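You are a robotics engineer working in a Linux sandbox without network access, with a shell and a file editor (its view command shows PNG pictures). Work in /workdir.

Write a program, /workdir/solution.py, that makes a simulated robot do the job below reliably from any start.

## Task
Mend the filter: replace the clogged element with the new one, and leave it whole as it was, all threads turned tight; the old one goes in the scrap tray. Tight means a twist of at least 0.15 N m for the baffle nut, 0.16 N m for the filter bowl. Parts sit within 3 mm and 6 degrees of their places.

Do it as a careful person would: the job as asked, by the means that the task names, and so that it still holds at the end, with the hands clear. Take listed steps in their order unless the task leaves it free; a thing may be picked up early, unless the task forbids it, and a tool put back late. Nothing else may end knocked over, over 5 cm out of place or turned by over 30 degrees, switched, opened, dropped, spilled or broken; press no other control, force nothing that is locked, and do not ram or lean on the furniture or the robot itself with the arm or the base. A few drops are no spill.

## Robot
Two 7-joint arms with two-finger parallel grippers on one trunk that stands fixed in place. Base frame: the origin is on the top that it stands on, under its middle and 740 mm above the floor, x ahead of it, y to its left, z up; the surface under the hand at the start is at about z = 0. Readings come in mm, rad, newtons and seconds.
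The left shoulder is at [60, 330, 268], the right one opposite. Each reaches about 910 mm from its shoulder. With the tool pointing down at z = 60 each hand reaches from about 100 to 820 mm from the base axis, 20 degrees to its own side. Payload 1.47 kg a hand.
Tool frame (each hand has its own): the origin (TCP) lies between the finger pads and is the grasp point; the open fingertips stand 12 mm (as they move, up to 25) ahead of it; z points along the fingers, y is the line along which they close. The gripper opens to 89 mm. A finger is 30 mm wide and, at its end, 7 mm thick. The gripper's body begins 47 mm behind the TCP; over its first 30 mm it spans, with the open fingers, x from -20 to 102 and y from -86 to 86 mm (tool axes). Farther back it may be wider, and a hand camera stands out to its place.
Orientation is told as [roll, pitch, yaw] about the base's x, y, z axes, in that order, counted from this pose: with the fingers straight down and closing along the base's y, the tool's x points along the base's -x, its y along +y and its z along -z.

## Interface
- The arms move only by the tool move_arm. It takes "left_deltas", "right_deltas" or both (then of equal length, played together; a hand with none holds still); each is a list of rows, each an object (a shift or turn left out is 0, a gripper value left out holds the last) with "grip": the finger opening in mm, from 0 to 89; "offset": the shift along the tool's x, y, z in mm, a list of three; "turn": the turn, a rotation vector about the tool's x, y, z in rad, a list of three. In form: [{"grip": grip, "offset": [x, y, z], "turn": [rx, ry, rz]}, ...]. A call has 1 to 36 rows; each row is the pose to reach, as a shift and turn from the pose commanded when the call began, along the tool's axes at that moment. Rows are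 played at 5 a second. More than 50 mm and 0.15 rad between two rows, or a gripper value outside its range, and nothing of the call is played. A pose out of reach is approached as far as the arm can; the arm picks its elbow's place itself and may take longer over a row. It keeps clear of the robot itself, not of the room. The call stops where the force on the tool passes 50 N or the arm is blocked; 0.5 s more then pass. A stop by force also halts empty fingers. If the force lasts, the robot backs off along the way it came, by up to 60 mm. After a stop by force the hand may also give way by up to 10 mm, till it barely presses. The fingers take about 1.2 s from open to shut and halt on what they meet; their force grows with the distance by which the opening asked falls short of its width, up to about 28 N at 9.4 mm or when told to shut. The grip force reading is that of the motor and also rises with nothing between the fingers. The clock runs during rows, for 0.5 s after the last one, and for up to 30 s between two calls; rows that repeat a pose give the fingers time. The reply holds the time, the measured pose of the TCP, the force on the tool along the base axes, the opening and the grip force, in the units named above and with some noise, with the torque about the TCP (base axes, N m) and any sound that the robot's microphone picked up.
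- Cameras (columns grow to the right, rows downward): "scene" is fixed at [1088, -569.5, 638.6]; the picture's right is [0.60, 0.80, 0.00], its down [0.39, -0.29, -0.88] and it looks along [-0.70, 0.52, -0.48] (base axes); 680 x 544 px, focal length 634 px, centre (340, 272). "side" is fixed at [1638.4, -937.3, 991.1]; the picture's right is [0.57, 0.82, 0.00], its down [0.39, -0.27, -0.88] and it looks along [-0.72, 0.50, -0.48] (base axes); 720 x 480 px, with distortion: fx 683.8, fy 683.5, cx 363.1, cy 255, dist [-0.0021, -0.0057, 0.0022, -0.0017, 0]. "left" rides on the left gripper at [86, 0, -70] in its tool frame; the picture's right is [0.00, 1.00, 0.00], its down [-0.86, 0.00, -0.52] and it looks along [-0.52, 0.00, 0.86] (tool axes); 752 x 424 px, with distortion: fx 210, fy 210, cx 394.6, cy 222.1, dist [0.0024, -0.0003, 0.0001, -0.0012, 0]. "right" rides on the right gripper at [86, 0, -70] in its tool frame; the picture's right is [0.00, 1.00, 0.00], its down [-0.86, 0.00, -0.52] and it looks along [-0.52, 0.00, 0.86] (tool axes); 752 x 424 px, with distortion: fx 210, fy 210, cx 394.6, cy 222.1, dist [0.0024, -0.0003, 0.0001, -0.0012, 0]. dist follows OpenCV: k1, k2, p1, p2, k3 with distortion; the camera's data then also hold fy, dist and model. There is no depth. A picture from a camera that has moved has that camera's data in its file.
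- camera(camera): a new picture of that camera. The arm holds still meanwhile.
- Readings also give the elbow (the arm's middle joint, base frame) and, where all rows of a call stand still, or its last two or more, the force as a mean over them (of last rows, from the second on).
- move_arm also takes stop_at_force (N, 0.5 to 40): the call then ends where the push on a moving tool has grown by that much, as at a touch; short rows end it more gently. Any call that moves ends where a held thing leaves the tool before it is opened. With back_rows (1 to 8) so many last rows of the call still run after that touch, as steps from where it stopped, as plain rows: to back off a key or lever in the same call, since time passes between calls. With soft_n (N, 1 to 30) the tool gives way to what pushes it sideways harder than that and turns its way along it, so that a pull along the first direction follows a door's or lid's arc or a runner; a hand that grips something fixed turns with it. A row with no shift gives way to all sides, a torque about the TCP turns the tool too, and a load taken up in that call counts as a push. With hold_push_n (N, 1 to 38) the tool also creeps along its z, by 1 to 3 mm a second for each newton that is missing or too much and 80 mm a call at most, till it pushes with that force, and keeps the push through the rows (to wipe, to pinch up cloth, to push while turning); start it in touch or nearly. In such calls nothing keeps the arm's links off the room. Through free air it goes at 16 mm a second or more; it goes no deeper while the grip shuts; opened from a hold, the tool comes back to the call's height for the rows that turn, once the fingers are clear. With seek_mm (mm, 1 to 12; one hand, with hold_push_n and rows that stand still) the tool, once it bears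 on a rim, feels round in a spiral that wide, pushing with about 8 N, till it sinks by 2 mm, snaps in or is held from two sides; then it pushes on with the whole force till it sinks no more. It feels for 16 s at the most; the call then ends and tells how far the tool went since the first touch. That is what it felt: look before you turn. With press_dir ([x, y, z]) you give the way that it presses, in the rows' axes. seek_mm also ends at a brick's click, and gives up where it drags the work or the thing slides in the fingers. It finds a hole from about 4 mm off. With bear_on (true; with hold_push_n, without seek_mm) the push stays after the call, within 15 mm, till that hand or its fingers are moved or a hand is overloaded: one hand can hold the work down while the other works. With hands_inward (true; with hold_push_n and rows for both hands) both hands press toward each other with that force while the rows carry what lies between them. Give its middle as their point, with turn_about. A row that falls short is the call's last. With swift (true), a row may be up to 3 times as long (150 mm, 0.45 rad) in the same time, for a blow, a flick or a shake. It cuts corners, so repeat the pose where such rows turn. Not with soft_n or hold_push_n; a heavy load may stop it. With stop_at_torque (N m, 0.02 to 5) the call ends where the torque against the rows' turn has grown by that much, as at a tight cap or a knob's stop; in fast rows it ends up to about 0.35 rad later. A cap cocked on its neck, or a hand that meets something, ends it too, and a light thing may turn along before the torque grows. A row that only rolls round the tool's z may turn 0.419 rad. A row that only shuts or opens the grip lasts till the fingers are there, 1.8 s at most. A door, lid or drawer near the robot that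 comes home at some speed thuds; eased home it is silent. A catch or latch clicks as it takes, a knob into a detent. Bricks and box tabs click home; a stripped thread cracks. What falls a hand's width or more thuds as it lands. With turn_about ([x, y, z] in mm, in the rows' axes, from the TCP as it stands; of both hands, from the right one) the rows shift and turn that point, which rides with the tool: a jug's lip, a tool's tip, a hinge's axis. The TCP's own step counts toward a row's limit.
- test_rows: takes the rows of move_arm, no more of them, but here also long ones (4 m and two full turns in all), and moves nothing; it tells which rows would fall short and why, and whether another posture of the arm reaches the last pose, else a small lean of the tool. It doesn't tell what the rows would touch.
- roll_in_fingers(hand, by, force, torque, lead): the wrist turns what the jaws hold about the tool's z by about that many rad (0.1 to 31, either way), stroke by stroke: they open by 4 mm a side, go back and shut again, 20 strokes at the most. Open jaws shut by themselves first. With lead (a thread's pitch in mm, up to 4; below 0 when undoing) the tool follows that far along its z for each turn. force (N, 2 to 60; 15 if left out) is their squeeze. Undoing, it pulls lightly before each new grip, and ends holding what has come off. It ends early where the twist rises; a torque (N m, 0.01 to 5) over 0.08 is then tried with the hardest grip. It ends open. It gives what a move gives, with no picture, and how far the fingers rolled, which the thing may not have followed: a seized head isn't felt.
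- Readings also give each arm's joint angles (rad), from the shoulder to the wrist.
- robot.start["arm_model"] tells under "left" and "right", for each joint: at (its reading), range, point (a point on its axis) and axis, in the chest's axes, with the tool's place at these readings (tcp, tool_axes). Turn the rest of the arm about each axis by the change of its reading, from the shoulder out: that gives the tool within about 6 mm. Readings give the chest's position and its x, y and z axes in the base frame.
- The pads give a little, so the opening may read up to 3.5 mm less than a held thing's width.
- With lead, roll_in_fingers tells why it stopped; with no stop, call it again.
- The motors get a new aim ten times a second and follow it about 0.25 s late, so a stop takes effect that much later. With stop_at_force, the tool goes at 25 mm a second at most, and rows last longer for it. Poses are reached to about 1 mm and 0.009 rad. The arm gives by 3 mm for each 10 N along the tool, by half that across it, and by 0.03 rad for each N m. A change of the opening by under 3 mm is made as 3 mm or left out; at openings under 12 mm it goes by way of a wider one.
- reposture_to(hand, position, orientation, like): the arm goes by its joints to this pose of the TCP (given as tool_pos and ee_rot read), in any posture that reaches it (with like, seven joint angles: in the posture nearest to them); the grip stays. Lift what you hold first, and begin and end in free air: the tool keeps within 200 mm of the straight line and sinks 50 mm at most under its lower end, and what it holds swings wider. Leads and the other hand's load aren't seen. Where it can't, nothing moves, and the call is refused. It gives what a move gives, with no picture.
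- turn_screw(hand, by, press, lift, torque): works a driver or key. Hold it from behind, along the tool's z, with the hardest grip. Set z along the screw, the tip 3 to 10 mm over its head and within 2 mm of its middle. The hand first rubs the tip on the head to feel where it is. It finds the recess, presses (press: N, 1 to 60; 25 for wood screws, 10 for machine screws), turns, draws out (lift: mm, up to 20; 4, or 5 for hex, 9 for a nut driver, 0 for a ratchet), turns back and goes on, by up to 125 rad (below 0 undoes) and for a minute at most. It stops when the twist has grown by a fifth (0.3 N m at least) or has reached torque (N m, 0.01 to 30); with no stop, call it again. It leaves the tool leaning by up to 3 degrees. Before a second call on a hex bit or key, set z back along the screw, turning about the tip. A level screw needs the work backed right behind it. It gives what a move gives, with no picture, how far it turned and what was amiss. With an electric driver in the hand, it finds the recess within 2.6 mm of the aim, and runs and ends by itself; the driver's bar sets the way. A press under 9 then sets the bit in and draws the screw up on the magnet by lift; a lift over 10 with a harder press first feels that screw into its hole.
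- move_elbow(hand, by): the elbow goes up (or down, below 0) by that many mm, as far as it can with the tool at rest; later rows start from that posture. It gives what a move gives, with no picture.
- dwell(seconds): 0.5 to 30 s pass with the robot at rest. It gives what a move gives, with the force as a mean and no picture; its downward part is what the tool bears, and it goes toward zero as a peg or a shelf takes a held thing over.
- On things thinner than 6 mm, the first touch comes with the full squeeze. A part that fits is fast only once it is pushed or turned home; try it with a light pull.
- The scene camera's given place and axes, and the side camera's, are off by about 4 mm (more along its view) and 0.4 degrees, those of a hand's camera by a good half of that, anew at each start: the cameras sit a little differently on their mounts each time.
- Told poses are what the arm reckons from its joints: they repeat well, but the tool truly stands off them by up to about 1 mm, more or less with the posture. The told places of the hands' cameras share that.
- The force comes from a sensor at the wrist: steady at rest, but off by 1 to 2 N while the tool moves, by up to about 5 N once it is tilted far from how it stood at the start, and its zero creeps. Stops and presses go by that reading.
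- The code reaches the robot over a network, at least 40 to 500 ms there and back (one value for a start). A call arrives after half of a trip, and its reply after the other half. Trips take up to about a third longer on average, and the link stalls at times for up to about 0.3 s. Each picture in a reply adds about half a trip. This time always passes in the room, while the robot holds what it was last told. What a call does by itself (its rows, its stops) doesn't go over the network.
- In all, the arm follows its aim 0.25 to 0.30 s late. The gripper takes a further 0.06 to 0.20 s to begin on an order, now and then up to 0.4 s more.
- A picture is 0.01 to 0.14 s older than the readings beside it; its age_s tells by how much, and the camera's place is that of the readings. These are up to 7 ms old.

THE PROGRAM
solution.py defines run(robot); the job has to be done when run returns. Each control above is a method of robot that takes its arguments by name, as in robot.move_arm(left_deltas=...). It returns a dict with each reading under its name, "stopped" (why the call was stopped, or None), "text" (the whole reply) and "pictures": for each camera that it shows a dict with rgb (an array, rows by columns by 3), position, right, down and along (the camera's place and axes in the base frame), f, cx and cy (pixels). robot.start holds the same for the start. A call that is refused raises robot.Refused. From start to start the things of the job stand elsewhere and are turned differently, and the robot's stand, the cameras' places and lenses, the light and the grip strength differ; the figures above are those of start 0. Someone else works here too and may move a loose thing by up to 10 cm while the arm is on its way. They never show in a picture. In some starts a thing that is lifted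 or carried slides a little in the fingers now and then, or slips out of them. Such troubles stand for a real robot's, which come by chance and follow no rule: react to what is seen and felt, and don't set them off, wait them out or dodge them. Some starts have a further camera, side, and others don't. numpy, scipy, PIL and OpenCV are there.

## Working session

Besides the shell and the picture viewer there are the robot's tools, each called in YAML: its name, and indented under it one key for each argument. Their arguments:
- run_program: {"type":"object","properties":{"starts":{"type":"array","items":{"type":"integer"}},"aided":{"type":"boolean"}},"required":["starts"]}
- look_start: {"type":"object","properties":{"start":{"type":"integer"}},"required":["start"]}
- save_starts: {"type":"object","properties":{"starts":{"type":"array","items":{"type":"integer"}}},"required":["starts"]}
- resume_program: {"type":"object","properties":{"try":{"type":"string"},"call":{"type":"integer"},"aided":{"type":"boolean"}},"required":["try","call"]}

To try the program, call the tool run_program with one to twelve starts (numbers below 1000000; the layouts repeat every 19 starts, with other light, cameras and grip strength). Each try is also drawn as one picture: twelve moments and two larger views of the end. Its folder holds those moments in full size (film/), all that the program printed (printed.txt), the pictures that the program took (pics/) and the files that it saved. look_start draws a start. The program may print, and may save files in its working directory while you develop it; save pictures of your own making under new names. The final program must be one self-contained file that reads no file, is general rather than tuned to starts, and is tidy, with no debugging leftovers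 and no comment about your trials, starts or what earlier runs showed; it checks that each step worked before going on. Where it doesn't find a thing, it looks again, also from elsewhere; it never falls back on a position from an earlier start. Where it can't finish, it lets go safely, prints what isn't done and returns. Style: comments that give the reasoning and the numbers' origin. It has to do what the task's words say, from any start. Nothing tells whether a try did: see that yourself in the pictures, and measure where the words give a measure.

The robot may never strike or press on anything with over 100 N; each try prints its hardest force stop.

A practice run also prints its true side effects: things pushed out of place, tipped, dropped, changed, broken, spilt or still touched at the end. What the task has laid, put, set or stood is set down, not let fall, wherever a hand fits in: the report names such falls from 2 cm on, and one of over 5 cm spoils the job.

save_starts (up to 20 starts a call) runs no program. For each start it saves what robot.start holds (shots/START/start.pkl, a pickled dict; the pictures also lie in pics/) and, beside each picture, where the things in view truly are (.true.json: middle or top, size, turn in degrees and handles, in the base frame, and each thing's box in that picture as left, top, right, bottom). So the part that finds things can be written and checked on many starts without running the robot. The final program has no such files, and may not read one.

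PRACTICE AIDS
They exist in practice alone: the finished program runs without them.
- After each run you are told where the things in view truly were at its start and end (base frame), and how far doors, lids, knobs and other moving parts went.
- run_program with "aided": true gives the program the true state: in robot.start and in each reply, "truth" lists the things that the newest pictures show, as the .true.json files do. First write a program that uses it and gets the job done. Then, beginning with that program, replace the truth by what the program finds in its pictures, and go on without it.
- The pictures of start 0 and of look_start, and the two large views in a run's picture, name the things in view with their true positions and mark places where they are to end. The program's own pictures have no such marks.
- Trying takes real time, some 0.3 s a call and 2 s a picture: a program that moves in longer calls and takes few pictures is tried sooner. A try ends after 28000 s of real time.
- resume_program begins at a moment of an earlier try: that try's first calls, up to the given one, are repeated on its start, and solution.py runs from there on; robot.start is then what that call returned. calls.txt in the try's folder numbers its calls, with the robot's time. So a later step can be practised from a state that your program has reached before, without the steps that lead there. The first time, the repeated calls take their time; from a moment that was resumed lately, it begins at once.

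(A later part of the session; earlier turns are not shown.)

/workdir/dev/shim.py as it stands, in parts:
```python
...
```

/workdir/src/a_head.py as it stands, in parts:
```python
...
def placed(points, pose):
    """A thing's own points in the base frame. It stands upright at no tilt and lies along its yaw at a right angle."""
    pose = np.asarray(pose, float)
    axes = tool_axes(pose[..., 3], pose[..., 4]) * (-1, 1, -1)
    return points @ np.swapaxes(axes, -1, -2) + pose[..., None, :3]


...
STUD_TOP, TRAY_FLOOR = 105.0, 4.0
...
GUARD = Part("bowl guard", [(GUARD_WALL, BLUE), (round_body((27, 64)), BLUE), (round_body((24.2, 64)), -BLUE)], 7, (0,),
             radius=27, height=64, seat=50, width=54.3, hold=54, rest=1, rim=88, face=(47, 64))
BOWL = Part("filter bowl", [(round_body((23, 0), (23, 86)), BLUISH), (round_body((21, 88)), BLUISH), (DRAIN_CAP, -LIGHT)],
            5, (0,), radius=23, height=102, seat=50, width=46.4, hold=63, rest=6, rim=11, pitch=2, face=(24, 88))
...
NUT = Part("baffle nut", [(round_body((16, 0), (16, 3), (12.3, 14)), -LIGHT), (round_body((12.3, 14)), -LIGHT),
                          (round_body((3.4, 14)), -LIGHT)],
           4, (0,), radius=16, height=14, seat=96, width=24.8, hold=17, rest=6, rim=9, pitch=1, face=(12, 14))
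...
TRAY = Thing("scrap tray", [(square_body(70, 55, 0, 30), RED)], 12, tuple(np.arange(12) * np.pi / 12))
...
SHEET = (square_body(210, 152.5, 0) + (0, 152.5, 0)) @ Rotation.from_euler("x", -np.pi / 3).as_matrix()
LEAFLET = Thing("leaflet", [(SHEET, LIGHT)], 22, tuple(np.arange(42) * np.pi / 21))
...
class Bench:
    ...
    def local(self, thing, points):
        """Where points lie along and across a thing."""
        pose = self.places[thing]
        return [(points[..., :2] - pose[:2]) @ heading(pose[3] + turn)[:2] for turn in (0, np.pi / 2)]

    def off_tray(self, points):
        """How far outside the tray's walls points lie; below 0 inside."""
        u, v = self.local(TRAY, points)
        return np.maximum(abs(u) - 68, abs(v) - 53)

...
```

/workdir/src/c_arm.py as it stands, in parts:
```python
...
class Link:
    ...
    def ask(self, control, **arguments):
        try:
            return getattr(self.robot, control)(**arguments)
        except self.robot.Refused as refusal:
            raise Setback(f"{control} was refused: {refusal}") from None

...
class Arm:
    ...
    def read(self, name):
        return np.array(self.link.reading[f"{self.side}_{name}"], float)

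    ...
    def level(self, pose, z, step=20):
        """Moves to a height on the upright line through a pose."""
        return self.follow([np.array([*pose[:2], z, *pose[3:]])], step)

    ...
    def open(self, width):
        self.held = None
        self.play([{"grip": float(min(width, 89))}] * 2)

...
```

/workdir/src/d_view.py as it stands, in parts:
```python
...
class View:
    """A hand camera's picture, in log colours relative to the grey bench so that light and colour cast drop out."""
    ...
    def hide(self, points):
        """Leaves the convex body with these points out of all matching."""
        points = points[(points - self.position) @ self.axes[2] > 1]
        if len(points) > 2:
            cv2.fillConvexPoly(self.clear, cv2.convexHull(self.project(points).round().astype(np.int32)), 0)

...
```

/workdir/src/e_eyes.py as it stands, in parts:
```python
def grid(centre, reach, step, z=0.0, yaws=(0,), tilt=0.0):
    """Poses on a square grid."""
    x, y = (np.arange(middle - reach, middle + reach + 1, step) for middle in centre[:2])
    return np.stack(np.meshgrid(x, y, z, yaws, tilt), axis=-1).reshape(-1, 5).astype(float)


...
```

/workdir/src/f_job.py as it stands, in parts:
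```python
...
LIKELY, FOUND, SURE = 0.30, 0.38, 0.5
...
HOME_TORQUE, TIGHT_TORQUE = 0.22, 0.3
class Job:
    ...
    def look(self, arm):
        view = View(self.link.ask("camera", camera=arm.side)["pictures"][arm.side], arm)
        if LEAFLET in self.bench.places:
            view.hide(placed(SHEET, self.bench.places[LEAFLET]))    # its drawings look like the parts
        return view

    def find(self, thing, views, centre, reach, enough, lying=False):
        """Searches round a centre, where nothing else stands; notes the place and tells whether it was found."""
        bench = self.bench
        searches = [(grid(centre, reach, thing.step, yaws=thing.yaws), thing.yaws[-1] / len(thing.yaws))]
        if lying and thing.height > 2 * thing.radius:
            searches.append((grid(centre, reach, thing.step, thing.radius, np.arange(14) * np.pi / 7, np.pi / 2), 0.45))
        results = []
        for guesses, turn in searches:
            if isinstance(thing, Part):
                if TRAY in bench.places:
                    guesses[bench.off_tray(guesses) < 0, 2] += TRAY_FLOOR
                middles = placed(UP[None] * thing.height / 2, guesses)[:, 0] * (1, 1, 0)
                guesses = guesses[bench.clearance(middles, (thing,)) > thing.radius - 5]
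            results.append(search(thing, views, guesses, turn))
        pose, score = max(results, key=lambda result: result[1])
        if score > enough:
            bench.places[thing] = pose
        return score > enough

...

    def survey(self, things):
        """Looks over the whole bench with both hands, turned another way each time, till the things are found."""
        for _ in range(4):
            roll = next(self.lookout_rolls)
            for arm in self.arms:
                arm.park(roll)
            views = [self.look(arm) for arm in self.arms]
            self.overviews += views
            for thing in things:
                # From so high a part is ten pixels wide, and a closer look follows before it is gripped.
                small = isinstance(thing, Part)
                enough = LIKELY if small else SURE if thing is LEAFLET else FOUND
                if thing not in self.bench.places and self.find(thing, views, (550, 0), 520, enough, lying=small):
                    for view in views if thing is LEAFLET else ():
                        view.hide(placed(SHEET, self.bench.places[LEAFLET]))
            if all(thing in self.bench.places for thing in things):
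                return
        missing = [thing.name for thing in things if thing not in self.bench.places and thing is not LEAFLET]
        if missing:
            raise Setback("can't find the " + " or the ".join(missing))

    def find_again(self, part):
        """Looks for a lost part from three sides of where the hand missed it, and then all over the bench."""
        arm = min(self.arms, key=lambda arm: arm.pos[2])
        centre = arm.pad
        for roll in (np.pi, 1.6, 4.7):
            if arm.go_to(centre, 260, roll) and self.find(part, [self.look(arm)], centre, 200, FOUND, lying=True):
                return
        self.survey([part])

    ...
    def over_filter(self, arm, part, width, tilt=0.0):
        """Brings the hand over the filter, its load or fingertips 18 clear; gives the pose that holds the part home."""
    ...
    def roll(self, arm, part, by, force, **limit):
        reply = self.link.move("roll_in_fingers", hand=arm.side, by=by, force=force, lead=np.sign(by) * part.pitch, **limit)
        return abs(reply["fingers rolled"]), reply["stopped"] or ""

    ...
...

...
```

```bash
        """A moderate squeeze undoes a thread that is just tight; the hardest is for when that gets nowhere."""
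        thread, rolled, stop = 2 * np.pi * part.rest / part.pitch, 0.0, ""
        while rolled < 2 * thread + 20:
            hard = stop or rolled > thread + 8
            turn, stop = self.roll(arm, part, -31, 55, torque=0.8) if hard else self.roll(arm, part, -31, 30)
            rolled += max(turn, 5)
            if "come off" in stop and abs(arm.width - part.width) < 3:
                return
        raise Setback(f"the {part.name} doesn't come off its thread")

    def take_off(self, arm, part, tilt=0.0):
        width = part.width + 26
        pose = self.over_filter(arm, part, width, tilt)
        high = self.height_of(arm, part, pose, part.rim) if part.pitch else 0.0
        if high is not None:
            self.home_heights.setdefault(part, high)
            arm.open(width)
            if arm.feel(pose, pose[2] + high, 6) and arm.feel(pose, pose[2] + high, 8):
                raise Setback(f"the fingers didn't get down round the {part.name}")
        if high is None or not arm.close_on(part):
            self.bench.stack.remove(part)
            raise Setback(f"the {part.name} isn't on the filter")
        if part.pitch:
            self.unscrew(arm, part)
        self.bench.stack.remove(part)
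        arm.held, arm.lean = part, tilt
        # Slowly at first, for the guard's catch; on the way up the wrist turns back to the middle of its range.
        arm.level(arm.pose, arm.pos[2] + 20, 5)
        stop = arm.level(pose, pose[2] + self.bench.stack_top + 20 - part.seat)
        if stop:
            raise Setback(f"the {part.name} doesn't lift off: {stop}")

    def screw_home(self, arm, part, pose):
        """A thread that binds early is crossed, so the twist counts only with the part back at its old height."""
        thread, rolled, stop = 2 * np.pi * part.rest / part.pitch, 0.0, ""
        while not stop and rolled < thread + 15:
            turn, stop = self.roll(arm, part, 31, 30, torque=HOME_TORQUE)
            rolled += max(turn, 1)
        if "torque" in stop and rolled > thread / 2:
            stop = next((s for s in (self.roll(arm, part, 3, 30, torque=TIGHT_TORQUE)[1] for _ in range(3)) if s), "")
        high = self.height_of(arm, part, pose, part.rim)
        if "torque" not in stop or high is None or high - self.home_heights[part] > 1.5:
            raise Setback(f"the {part.name} didn't screw home")

    def snap_home(self, arm, part, pose, snaps):
        """The catch takes about 20 N, more than the grip is sure to hold, so the fingertips press on the rim."""
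        width, face = part.face
        rim = part.seat + part.rest + face + tip_reach(width)
        arm.level(pose, rim + 8)
        arm.open(width)
        arm.level(pose, rim + 1)
        for _ in range(20):
            if self.link.snaps > snaps or arm.read("force")[2] > 35 or arm.pos[2] < rim - 6:
                break
            arm.play([{"offset": [0, 0, 1.5]}] * 2)
        for _ in range(2):
            arm.level(pose, rim + 8)
        if self.link.snaps == snaps:
            raise Setback(f"the {part.name} didn't snap home")

    # ----- The steps -----

    def grasp(self, part, tilt=0.0):
        """Gets a part into a hand from wherever it is; gives that arm."""
        for arm in self.arms:
            if arm.held is part:
                return arm
        if part in self.bench.stack:
            self.take_off(self.arms[0], part, tilt)
            return self.arms[0]
        if part not in self.bench.places:
            self.find_again(part)
        for arm in self.arms:
            if self.pick(arm, part, TILTS):
                self.lift(arm)
                return arm
        raise Setback(f"the {part.name} is out of reach")

    def set_aside(self, part, for_arms=()):
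        arm = self.grasp(part)
        users = {arm, self.arms[0], *for_arms}
        if not self.put_down(arm, lambda: arm.around(self.free_spots(users) + UP * part.hold, [arm.lean])):
            raise Setback(f"there is no way to set the {part.name} down")

    def scrap(self, part):
        if TRAY not in self.bench.places:
            self.survey([TRAY])
        if part not in self.bench.places or self.bench.off_tray(self.bench.places[part]) > 0:
            # The element is gripped at the tilt that the hand will have in the tray, so that it stands up there.
            plan = self.arms[0].plan(self.tray_aims(self.arms[0], TILTS), HOVER, part.width + 12)
            arm = self.grasp(part, plan[1][4] if plan else 0.0)
            if not any(self.put_down(arm, lambda: self.tray_aims(arm, tilts), TRAY) for tilts in ([arm.lean], TILTS)):
                self.set_aside(part, self.arms)
                arm = self.arms[1]
                if self.pick(arm, part, TILTS):
                    self.lift(arm)
                    self.put_down(arm, lambda: self.tray_aims(arm, TILTS), TRAY)
        if part not in self.bench.places or self.bench.off_tray(self.bench.places[part]) > 0:
            raise Setback(f"the {part.name} isn't in the tray")

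    def mount(self, part):
        """Takes a part straight from above, by way of a better place if need be, and puts it home on the filter."""
        arm = self.arms[0]
        if not arm.held and part not in self.bench.stack and part not in self.bench.places:
            self.find_again(part)
        if part not in self.bench.places or not self.pick(arm, part, [0.0]):
            self.set_aside(part)
            if not self.pick(arm, part, [0.0]):
                raise Setback(f"the {part.name} can't be gripped from above")
        gripped = self.in_hand(arm)
        self.lift(arm)
        pose = self.over_filter(arm, part, part.width)
        # Comparing two looks cancels the camera's errors. Sliding would spoil the heights that are felt next.
        if abs(self.in_hand(arm) - gripped).max() > 2.5:
            raise Setback(f"the {part.name} has slid in the fingers")
        snaps, rest = self.link.snaps, pose[2] + part.rest
        arm.level(pose, pose[2] + part.rim + 5)
        high = arm.touch(pose, rest)
        # Off centre, a part stands on the rim or the stud and has to feel its way. One that is on already would only
        # be dragged askew by that, so the limit lies between the two heights.
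        limit = min(0.45 * (part.rim - part.rest), 3)
        if high is not None and high > limit:
            arm.play([{}] * 5, hold_push_n=6, seek_mm=4)
            high = arm.pos[2] - rest
        if high is None or high > limit + 0.7:
            raise Setback(f"the {part.name} didn't go on")
        self.bench.stack.append(part)
        arm.held = None
        if part.pitch:
            self.screw_home(arm, part, pose)
        else:
            arm.open(part.width + 12)
        if part is GUARD:
            self.snap_home(arm, part, pose, snaps)
        arm.level(pose, self.bench.stack_top + 45)

    def back_off(self, unwind):
        """After a setback: frees an empty hand from whatever it has closed on, and raises it clear of everything."""
        for arm in self.arms:
            if arm.pos[2] < 245:
                if not arm.held:
                    arm.open(arm.width + 14)
                if arm.level(arm.pose, 250):
                    arm.level(arm.pose, 250)
            if unwind and arm.pos[2] < 500:
                arm.unwind()

    def insist(self, step, *arguments):
        """Tries a step up to six times. A setback that comes twice running may be due to the arm's posture."""
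        last, again = None, False
        for _ in range(6):
            try:
                if last:
                    self.back_off(unwind=again)
                return step(*arguments)
            except Setback as setback:
                print(f"Setback: {setback}.")
                last, again = str(setback), str(setback) == last and not again
        raise Setback(last)

    def mend(self):
        self.insist(self.get_bearings)
        while self.to_do:
            _, part, step = self.to_do[0]
            self.insist(step, part)
            del self.to_do[0]

    def withdraw(self):
        """Sets down what is still held and takes the hands away."""
        for arm in self.arms:
            if arm.held:
                self.set_aside(arm.held)
        for arm in self.arms:
            arm.park()


def run(robot):
    job = Job(robot)
    try:
        job.mend()
        print("The filter is mended.")
    except Setback:
        print("Not done: " + "; ".join(f"{verb} {part.name}" for verb, part, _ in job.to_do) + ".")
        job.insist(lambda: job.back_off(False))
    try:
        job.insist(job.withdraw)
    except Setback:
        print("The hands couldn't be taken away.")
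E
cat > dev/shim.py <<'E'


# ======== practice shim ========
import pickle, time, builtins, traceback, functools
_run = run
_LOG = open('log.txt', 'w')
def log(*a): builtins.print(*a, file=_LOG, flush=True)
def print(*a): builtins.print(*a); log(*a)
SHOTS = []; JOB = []
def _fmt(x):
    if isinstance(x, Thing): return x.name
    if isinstance(x, Arm): return x.side
    if isinstance(x, (np.ndarray, float)): return str(np.round(x, 2).tolist())
    if isinstance(x, tuple) and len(x) < 3: return '(' + ','.join(map(_fmt, x)) + ')'
    return str(x)[:60] if isinstance(x, (str, int, bool, np.bool_, type(None))) else '_'
def _trace(cls, name, before=False):
    f = getattr(cls, name)
    def g(self, *a, **k):
        if before: log('>>', name, *map(_fmt, a))
        t = time.process_time(); r = f(self, *a, **k)
        if not before: log('--', name, *map(_fmt, a), '->', _fmt(r if name != 'plan' or r is None else r[1]), f'cpu {time.process_time() - t:.1f}')
        return r
    setattr(cls, name, g)
for n in ('set_aside', 'scrap', 'mount', 'pick', 'take_off', 'put_down', 'survey', 'find_again', 'back_off'): _trace(Job, n, True)
for n in ('in_hand', 'height_of', 'roll', 'review'): _trace(Job, n)
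for n in ('plan', 'touch', 'go_to'): _trace(Arm, n)
_fit, _search = fit, search
_depth = [0]
def fit(thing, views, guess, spread, passes=2):
    r = _fit(thing, views, guess, spread, passes)
    if not _depth[0]: log('   fit', thing.name, _fmt(r[0][:len(spread)]), 'd', _fmt(r[0][:3] - np.array(guess)[:3]), f's={r[1]:.2f}')
    return r
def search(thing, views, guesses, turn):
    _depth[0] = 1; r = _search(thing, views, guesses, turn); _depth[0] = 0
    log('   search', thing.name, len(guesses), _fmt(r[0]), f's={r[1]:.2f}'); return r
_look = Job.look
def look(self, arm):
    ask = self.link.ask
    def spy(c, **k):
        r = ask(c, **k)
        import sys
        SHOTS.append(dict(tag=sys._getframe(3).f_code.co_name, pic=r['pictures'][arm.side], cam=arm.side, side=arm.side, pos=arm.pos, axes=arm.axes, width=arm.width, mount=arm.mount, held=arm.held and arm.held.name, truth={t['name']: t for t in r.get('truth', [])}, places={t.name: p for t, p in self.bench.places.items()}))
        log('   shot', len(SHOTS) - 1); return r
    self.link.ask = spy
    try: return _look(self, arm)
    finally: del self.link.ask
Job.look = look
_move = Link.move
def move(self, control, **k):
    r = _move(self, control, **k)
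    for a in JOB[0].arms:
        if a.side + '_deltas' in k or k.get('hand') == a.side:
            extra = [l[:150] for l in r['text'].split('\n') if not l.startswith(('left_', 'right_', 'chest', 'time_s', 'left joints', 'right joints'))]
            p = a.pose
            log(f"  {r['time_s']} {a.side[0]} {control[:4]} {np.round(p[:3], 1).tolist()} roll={p[3] - a.bearing(p):.2f} t={p[4]:.2f} w={a.width} F={r[a.side + '_force']} J={np.round(a.read('joint angles')[[0, 2, 4]], 1).tolist()}", extra or '')
    return r
Link.move = move
_init = Job.__init__
def init(self, robot): JOB.append(self); _init(self, robot)
Job.__init__ = init
def run(robot):
    try:
        _run(robot)
        if 'after' in globals(): after(JOB[0], robot)
    except Exception:
        print(traceback.format_exc()[-900:])
    finally:
        log('CPU', time.process_time()); pickle.dump(SHOTS, open('shots.pkl', 'wb'))
E
cat > dev/build.sh <<'E'
#!/bin/bash
# build.sh [shim files...]
cd /workdir; cat src/*.py "$@" > solution.py; python3 -m py_compile solution.py && wc -l solution.py
E
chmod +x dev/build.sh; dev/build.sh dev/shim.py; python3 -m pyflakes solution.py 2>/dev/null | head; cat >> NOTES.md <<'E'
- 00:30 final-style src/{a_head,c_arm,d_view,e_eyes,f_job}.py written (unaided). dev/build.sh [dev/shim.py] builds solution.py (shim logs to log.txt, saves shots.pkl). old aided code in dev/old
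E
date
```

```text
1174 solution.py
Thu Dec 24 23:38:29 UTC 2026
```

```bash
cd /workdir && python3 - <<'E'
s=open('src/a_head.py').read()
s=s.replace('''        u, v = self.local(TRAY, points)
        return np.maximum(abs(u) - 68''','''        if TRAY not in self.places:
            return np.full(points.shape[:-1], 1000.0)
        u, v = self.local(TRAY, points)
        return np.maximum(abs(u) - 68''')
open('src/a_head.py','w').write(s)
s=open('src/f_job.py').read()
s=s.replace('''                if TRAY in bench.places:
                    guesses[bench.off_tray(guesses) < 0, 2] += TRAY_FLOOR
''','''                guesses[bench.off_tray(guesses) < 0, 2] += TRAY_FLOOR
''')
s=s.replace("searches.append((grid(centre, reach, thing.step, thing.radius,","searches.append((grid(centre, reach, 7, thing.radius,")
s=s.replace("def survey(self, things):","def survey(self, things, lying=False):")
s=s.replace('''                small = isinstance(thing, Part)
                enough = LIKELY if small else SURE if thing is LEAFLET else FOUND
                if thing not in self.bench.places and self.find(thing, views, (550, 0), 520, enough, lying=small):
                    for view in views if thing is LEAFLET else ():
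                        view.hide(placed(SHEET, self.bench.places[LEAFLET]))
''','''                enough = LIKELY if isinstance(thing, Part) else SURE if thing is LEAFLET else FOUND
                if thing not in self.bench.places:
                    self.find(thing, [self.without_leaflet(view) for view in views], (550, 0), 520, enough, lying)
''')
s=s.replace('''    def look(self, arm):
        view = View(self.link.ask("camera", camera=arm.side)["pictures"][arm.side], arm)
        if LEAFLET in self.bench.places:
            view.hide(placed(SHEET, self.bench.places[LEAFLET]))    # its drawings look like the parts
        return view
''','''    def look(self, arm):
        return self.without_leaflet(View(self.link.ask("camera", camera=arm.side)["pictures"][arm.side], arm))

    def without_leaflet(self, view):
        """The leaflet's drawings look like the parts."""
        if LEAFLET in self.bench.places:
            view.hide(placed(SHEET, self.bench.places[LEAFLET]))
        return view
''')
s=s.replace("self.survey([part])","self.survey([part], lying=True)")
s=s.replace('''            stop = next((s for s in (self.roll(arm, part, 3, 30, torque=TIGHT_TORQUE)[1] for _ in range(3)) if s), "")
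''','''            _, stop = self.roll(arm, part, 6, 30, torque=TIGHT_TORQUE)
        else:
            stop = ""
''')
open('src/f_job.py','w').write(s)
E
dev/build.sh dev/shim.py
cat > dev/after_break.py <<'E'


def after(job, robot):
    """Breakaway test: undo with growing torque limits and watch the true yaw."""
    arm = job.arms[0]
    def yaw(part):
        t = [t for t in robot.camera(camera=arm.side).get('truth', []) if t['name'] == part.name]
        return t[0]['yaw'] if t else None
    job.set_aside(GUARD)
    for part in (BOWL, NUT):
        pose = job.over_filter(arm, part, part.width + 26); arm.level(pose, pose[2])
        out = [part.name, yaw(part)]
        for tq in (0.14, 0.17, 0.2, 0.23, 0.27, 0.32):
            turn, stop = job.roll(arm, part, -0.6, 30, torque=tq)
            out.append((tq, round(turn, 2), stop[:12], yaw(part)))
            if 'torque' not in stop and 'twist' not in stop: break
        print('BREAK', out)
        arm.open(part.width + 20); arm.level(pose, 230)
        if part is BOWL: job.set_aside(part)
E
dev/build.sh dev/shim.py dev/after_break.py
```

```text
1178 solution.py
1197 solution.py
```

run_program:
  starts: [57,60,65,74,75,63]
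  aided: true

```text
start 57: the program ran to its end; ended at 1504 s after 473 calls; force stops 0; side effects: none; picture: runs/021_start57/film.png
truly, at the start (base frame, mm): new element middle [647.0, -44.0, 17.0], turned 54.0 degrees; baffle nut middle [500.0, -57.0, 103.0], turned 0.0 degrees; filter bowl middle [500.0, -57.0, 101.0], turned 0.0 degrees; bowl guard middle [500.0, -57.0, 82.0], turned 0.0 degrees; clogged element middle [500.0, -57.0, 79.0], turned 0.0 degrees; filter scrap top [199.0, -135.0, 4.0], turned 12.0 degrees; leaflet middle [623.0, 190.0, 133.0], turned -4.0 degrees; scrap tray middle [199.0, -135.0, 15.0], turned 12.0 degrees
truly, at the end (base frame, mm): new element middle [500.0, -56.0, 79.0], turned 64.0 degrees; baffle nut middle [500.0, -57.0, 103.0], turned 179.0 degrees; filter bowl middle [700.0, -157.0, 51.0], turned -172.0 degrees; bowl guard middle [501.0, -258.0, 32.0], turned -20.0 degrees; clogged element middle [198.0, -138.0, 21.0], turned 39.0 degrees; filter scrap top [199.0, -135.0, 4.0], turned 12.0 degrees; leaflet middle [623.0, 190.0, 133.0], turned -4.0 degrees; scrap tray middle [199.0, -135.0, 15.0], turned 12.0 degrees
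Setback: the new element has slid in the fingers.
Setback: the new element has slid in the fingers.
Setback: the new element has slid in the fingers.
Setback: the new element has slid in the fingers.
Setback: the baffle nut has slid in the fingers.
Setback: the baffle nut has slid in the fingers.
Setback: the baffle nut slipped out of the fingers.
Setback: the baffle nut has moved.
Setback: the baffle nut has slid in the fingers.
Setback: the filter bowl has slid in the fingers.
The filter is mended.
BREAK ['filter bowl', 162.0, (0.14, 0.0, 'the twist at', 164.0), (0.17, 0.0, 'the twist at', 165.0), (0.2, 0.0, 'the twist at', 167.0), (0.23, 0.02, 'the twist at', 170.0), (0.27, 0.59, '', -156.0)]
BREAK ['baffle nut', 143.0, (0.14, 0.02, 'the twist at', 143.0), (0.17, 0.0, 'the twist at', 145.0), (0.2, 0.0, 'the twist at', 146.0), (0.23, 0.59, '', 179.0)]

start 60: the simulator could not run this start; take another

start 65: the program ran to its end; ended at 1515 s after 242 calls; force stops 0; side effects: none; picture: runs/021_start65/film.png
truly, at the start (base frame, mm): new element middle [538.0, 174.0, 17.0], turned -69.0 degrees; baffle nut middle [600.0, 57.0, 103.0], turned -180.0 degrees; filter bowl middle [600.0, 57.0, 101.0], turned 180.0 degrees; bowl guard middle [600.0, 57.0, 82.0], turned 180.0 degrees; clogged element middle [600.0, 57.0, 79.0], turned -180.0 degrees; filter scrap top [870.0, -4.0, 4.0], turned -173.0 degrees; leaflet middle [736.0, -218.0, 133.0], turned 179.0 degrees
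truly, at the end (base frame, mm): new element middle [538.0, 174.0, 17.0], turned -69.0 degrees; baffle nut middle [381.0, 236.0, 7.0], turned 19.0 degrees; filter bowl middle [559.0, 336.0, 51.0], turned 138.0 degrees; bowl guard middle [379.0, 58.0, 32.0], turned 166.0 degrees; clogged element middle [851.0, -8.0, 21.0], turned -176.0 degrees; filter scrap top [870.0, -4.0, 4.0], turned -173.0 degrees; leaflet middle [736.0, -218.0, 133.0], turned 179.0 degrees; scrap tray middle [870.0, -4.0, 15.0], turned -173.0 degrees
Setback: the filter bowl doesn't come off its thread.
Setback: the filter bowl doesn't come off its thread.
Setback: the clogged element isn't where it was put.
Setback: the clogged element is out of reach.
Setback: the clogged element is out of reach.
Setback: the clogged element is out of reach.
Setback: the clogged element is out of reach.
Setback: the clogged element is out of reach.
Not done: scrap the clogged element; fit the new element; screw on the baffle nut; screw on the filter bowl; snap on the bowl guard.
BREAK ['filter bowl', 130.0, (0.14, 0.02, 'the twist at', 130.0), (0.17, 0.4, 'the twist at', 130.0), (0.2, 0.59, '', 130.0)]
BREAK ['baffle nut', 19.0, (0.14, 0.02, 'the twist at', 19.0), (0.17, 0.02, 'the twist at', 19.0), (0.2, 0.59, '', 19.0)]

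start 74: the program ran to its end; ended at 1231 s after 288 calls; force stops 0; side effects: none; picture: runs/021_start74/film.png
truly, at the start (base frame, mm): new element middle [215.0, -222.0, 17.0], turned 127.0 degrees; baffle nut middle [193.0, 50.0, 103.0], turned -90.0 degrees; filter bowl middle [193.0, 50.0, 101.0], turned -90.0 degrees; bowl guard middle [193.0, 50.0, 82.0], turned -90.0 degrees; clogged element middle [193.0, 50.0, 79.0], turned -90.0 degrees; filter scrap top [217.0, 221.0, 4.0], turned -113.0 degrees; scrap tray middle [217.0, 221.0, 15.0], turned -113.0 degrees; leaflet middle [508.0, -39.0, 133.0], turned -89.0 degrees
truly, at the end (base frame, mm): new element middle [193.0, 50.0, 79.0], turned 151.0 degrees; baffle nut middle [193.0, 50.0, 103.0], turned 96.0 degrees; filter bowl middle [312.0, 52.0, 51.0], turned 114.0 degrees; bowl guard middle [234.0, -170.0, 32.0], turned -97.0 degrees; clogged element middle [220.0, 220.0, 21.0], turned -70.0 degrees; filter scrap top [217.0, 221.0, 4.0], turned -113.0 degrees; scrap tray middle [217.0, 221.0, 15.0], turned -113.0 degrees; leaflet middle [508.0, -39.0, 133.0], turned -89.0 degrees
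Setback: the new element has slid in the fingers.
The filter is mended.
BREAK ['filter bowl', 74.0, (0.14, 0.0, 'the twist at', 75.0), (0.17, 0.0, 'the twist at', 77.0), (0.2, 0.0, 'the twist at', 79.0), (0.23, 0.02, 'the twist at', 83.0), (0.27, 0.59, '', 118.0)]
BREAK ['baffle nut', 57.0, (0.14, 0.02, 'the twist at', 56.0), (0.17, 0.02, 'the twist at', 56.0), (0.2, 0.02, 'the twist at', 58.0), (0.23, 0.02, 'the twist at', 59.0), (0.27, 0.02, 'the twist at', 63.0), (0.32, 0.59, '', 96.0)]

start 75: the program ran to its end; ended at 1181 s after 356 calls; force stops 0; side effects: none; picture: runs/021_start75/film.png
truly, at the start (base frame, mm): new element middle [194.0, -278.0, 17.0], turned -4.0 degrees; baffle nut middle [193.0, -50.0, 103.0], turned -90.0 degrees; filter bowl middle [193.0, -50.0, 101.0], turned -90.0 degrees; bowl guard middle [193.0, -50.0, 82.0], turned -90.0 degrees; clogged element middle [193.0, -50.0, 79.0], turned -90.0 degrees; filter scrap top [284.0, 227.0, 4.0], turned -55.0 degrees; leaflet middle [501.0, -48.0, 133.0], turned -93.0 degrees; scrap tray middle [284.0, 227.0, 15.0], turned -55.0 degrees
truly, at the end (base frame, mm): new element middle [193.0, -51.0, 79.0], turned 58.0 degrees; baffle nut middle [193.0, -50.0, 103.0], turned 92.0 degrees; filter bowl middle [314.0, -49.0, 51.0], turned -61.0 degrees; bowl guard middle [172.0, 110.0, 32.0], turned -79.0 degrees; clogged element middle [284.0, 229.0, 21.0], turned -104.0 degrees; filter scrap top [284.0, 227.0, 4.0], turned -55.0 degrees; leaflet middle [501.0, -48.0, 133.0], turned -93.0 degrees; scrap tray middle [284.0, 227.0, 15.0], turned -55.0 degrees
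Setback: the baffle nut has slid in the fingers.
Setback: the filter bowl has slid in the fingers.
Setback: the filter bowl has slid in the fingers.
The filter is mended.
BREAK ['filter bowl', 91.0, (0.14, 0.0, 'the twist at', 93.0), (0.17, 0.0, 'the twist at', 94.0), (0.2, 0.0, 'the twist at', 96.0), (0.23, 0.02, 'the twist at', 100.0), (0.27, 0.59, '', 134.0)]
BREAK ['baffle nut', 58.0, (0.14, 0.59, '', 92.0)]

start 63: the program ran to its end; ended at 1147 s after 256 calls; force stops 0; side effects: none; picture: runs/021_start63/film.png
truly, at the start (base frame, mm): new element middle [128.0, -91.0, 17.0], turned 119.0 degrees; baffle nut middle [193.0, -150.0, 103.0], turned -90.0 degrees; filter bowl middle [193.0, -150.0, 101.0], turned -90.0 degrees; bowl guard middle [193.0, -150.0, 82.0], turned -90.0 degrees; filter scrap top [192.0, 142.0, 4.0], turned -113.0 degrees; leaflet middle [590.0, -84.0, 133.0], turned -80.0 degrees
truly, at the end (base frame, mm): new element middle [194.0, -150.0, 79.0], turned -171.0 degrees; baffle nut middle [193.0, -150.0, 103.0], turned 49.0 degrees; filter bowl middle [373.0, -311.0, 51.0], turned 31.0 degrees; bowl guard middle [354.0, -151.0, 32.0], turned -112.0 degrees; clogged element middle [200.0, 161.0, 21.0], turned -69.0 degrees; filter scrap top [192.0, 142.0, 4.0], turned -113.0 degrees; scrap tray middle [192.0, 142.0, 15.0], turned -113.0 degrees; leaflet middle [590.0, -84.0, 133.0], turned -80.0 degrees
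The filter is mended.
BREAK ['filter bowl', -138.0, (0.14, 0.0, 'the twist at', -136.0), (0.17, 0.0, 'the twist at', -134.0), (0.2, 0.02, 'the twist at', -131.0), (0.23, 0.59, '', -95.0)]
BREAK ['baffle nut', 46.0, (0.14, 0.0, 'the twist at', 46.0), (0.17, 0.59, '', 49.0)]
```

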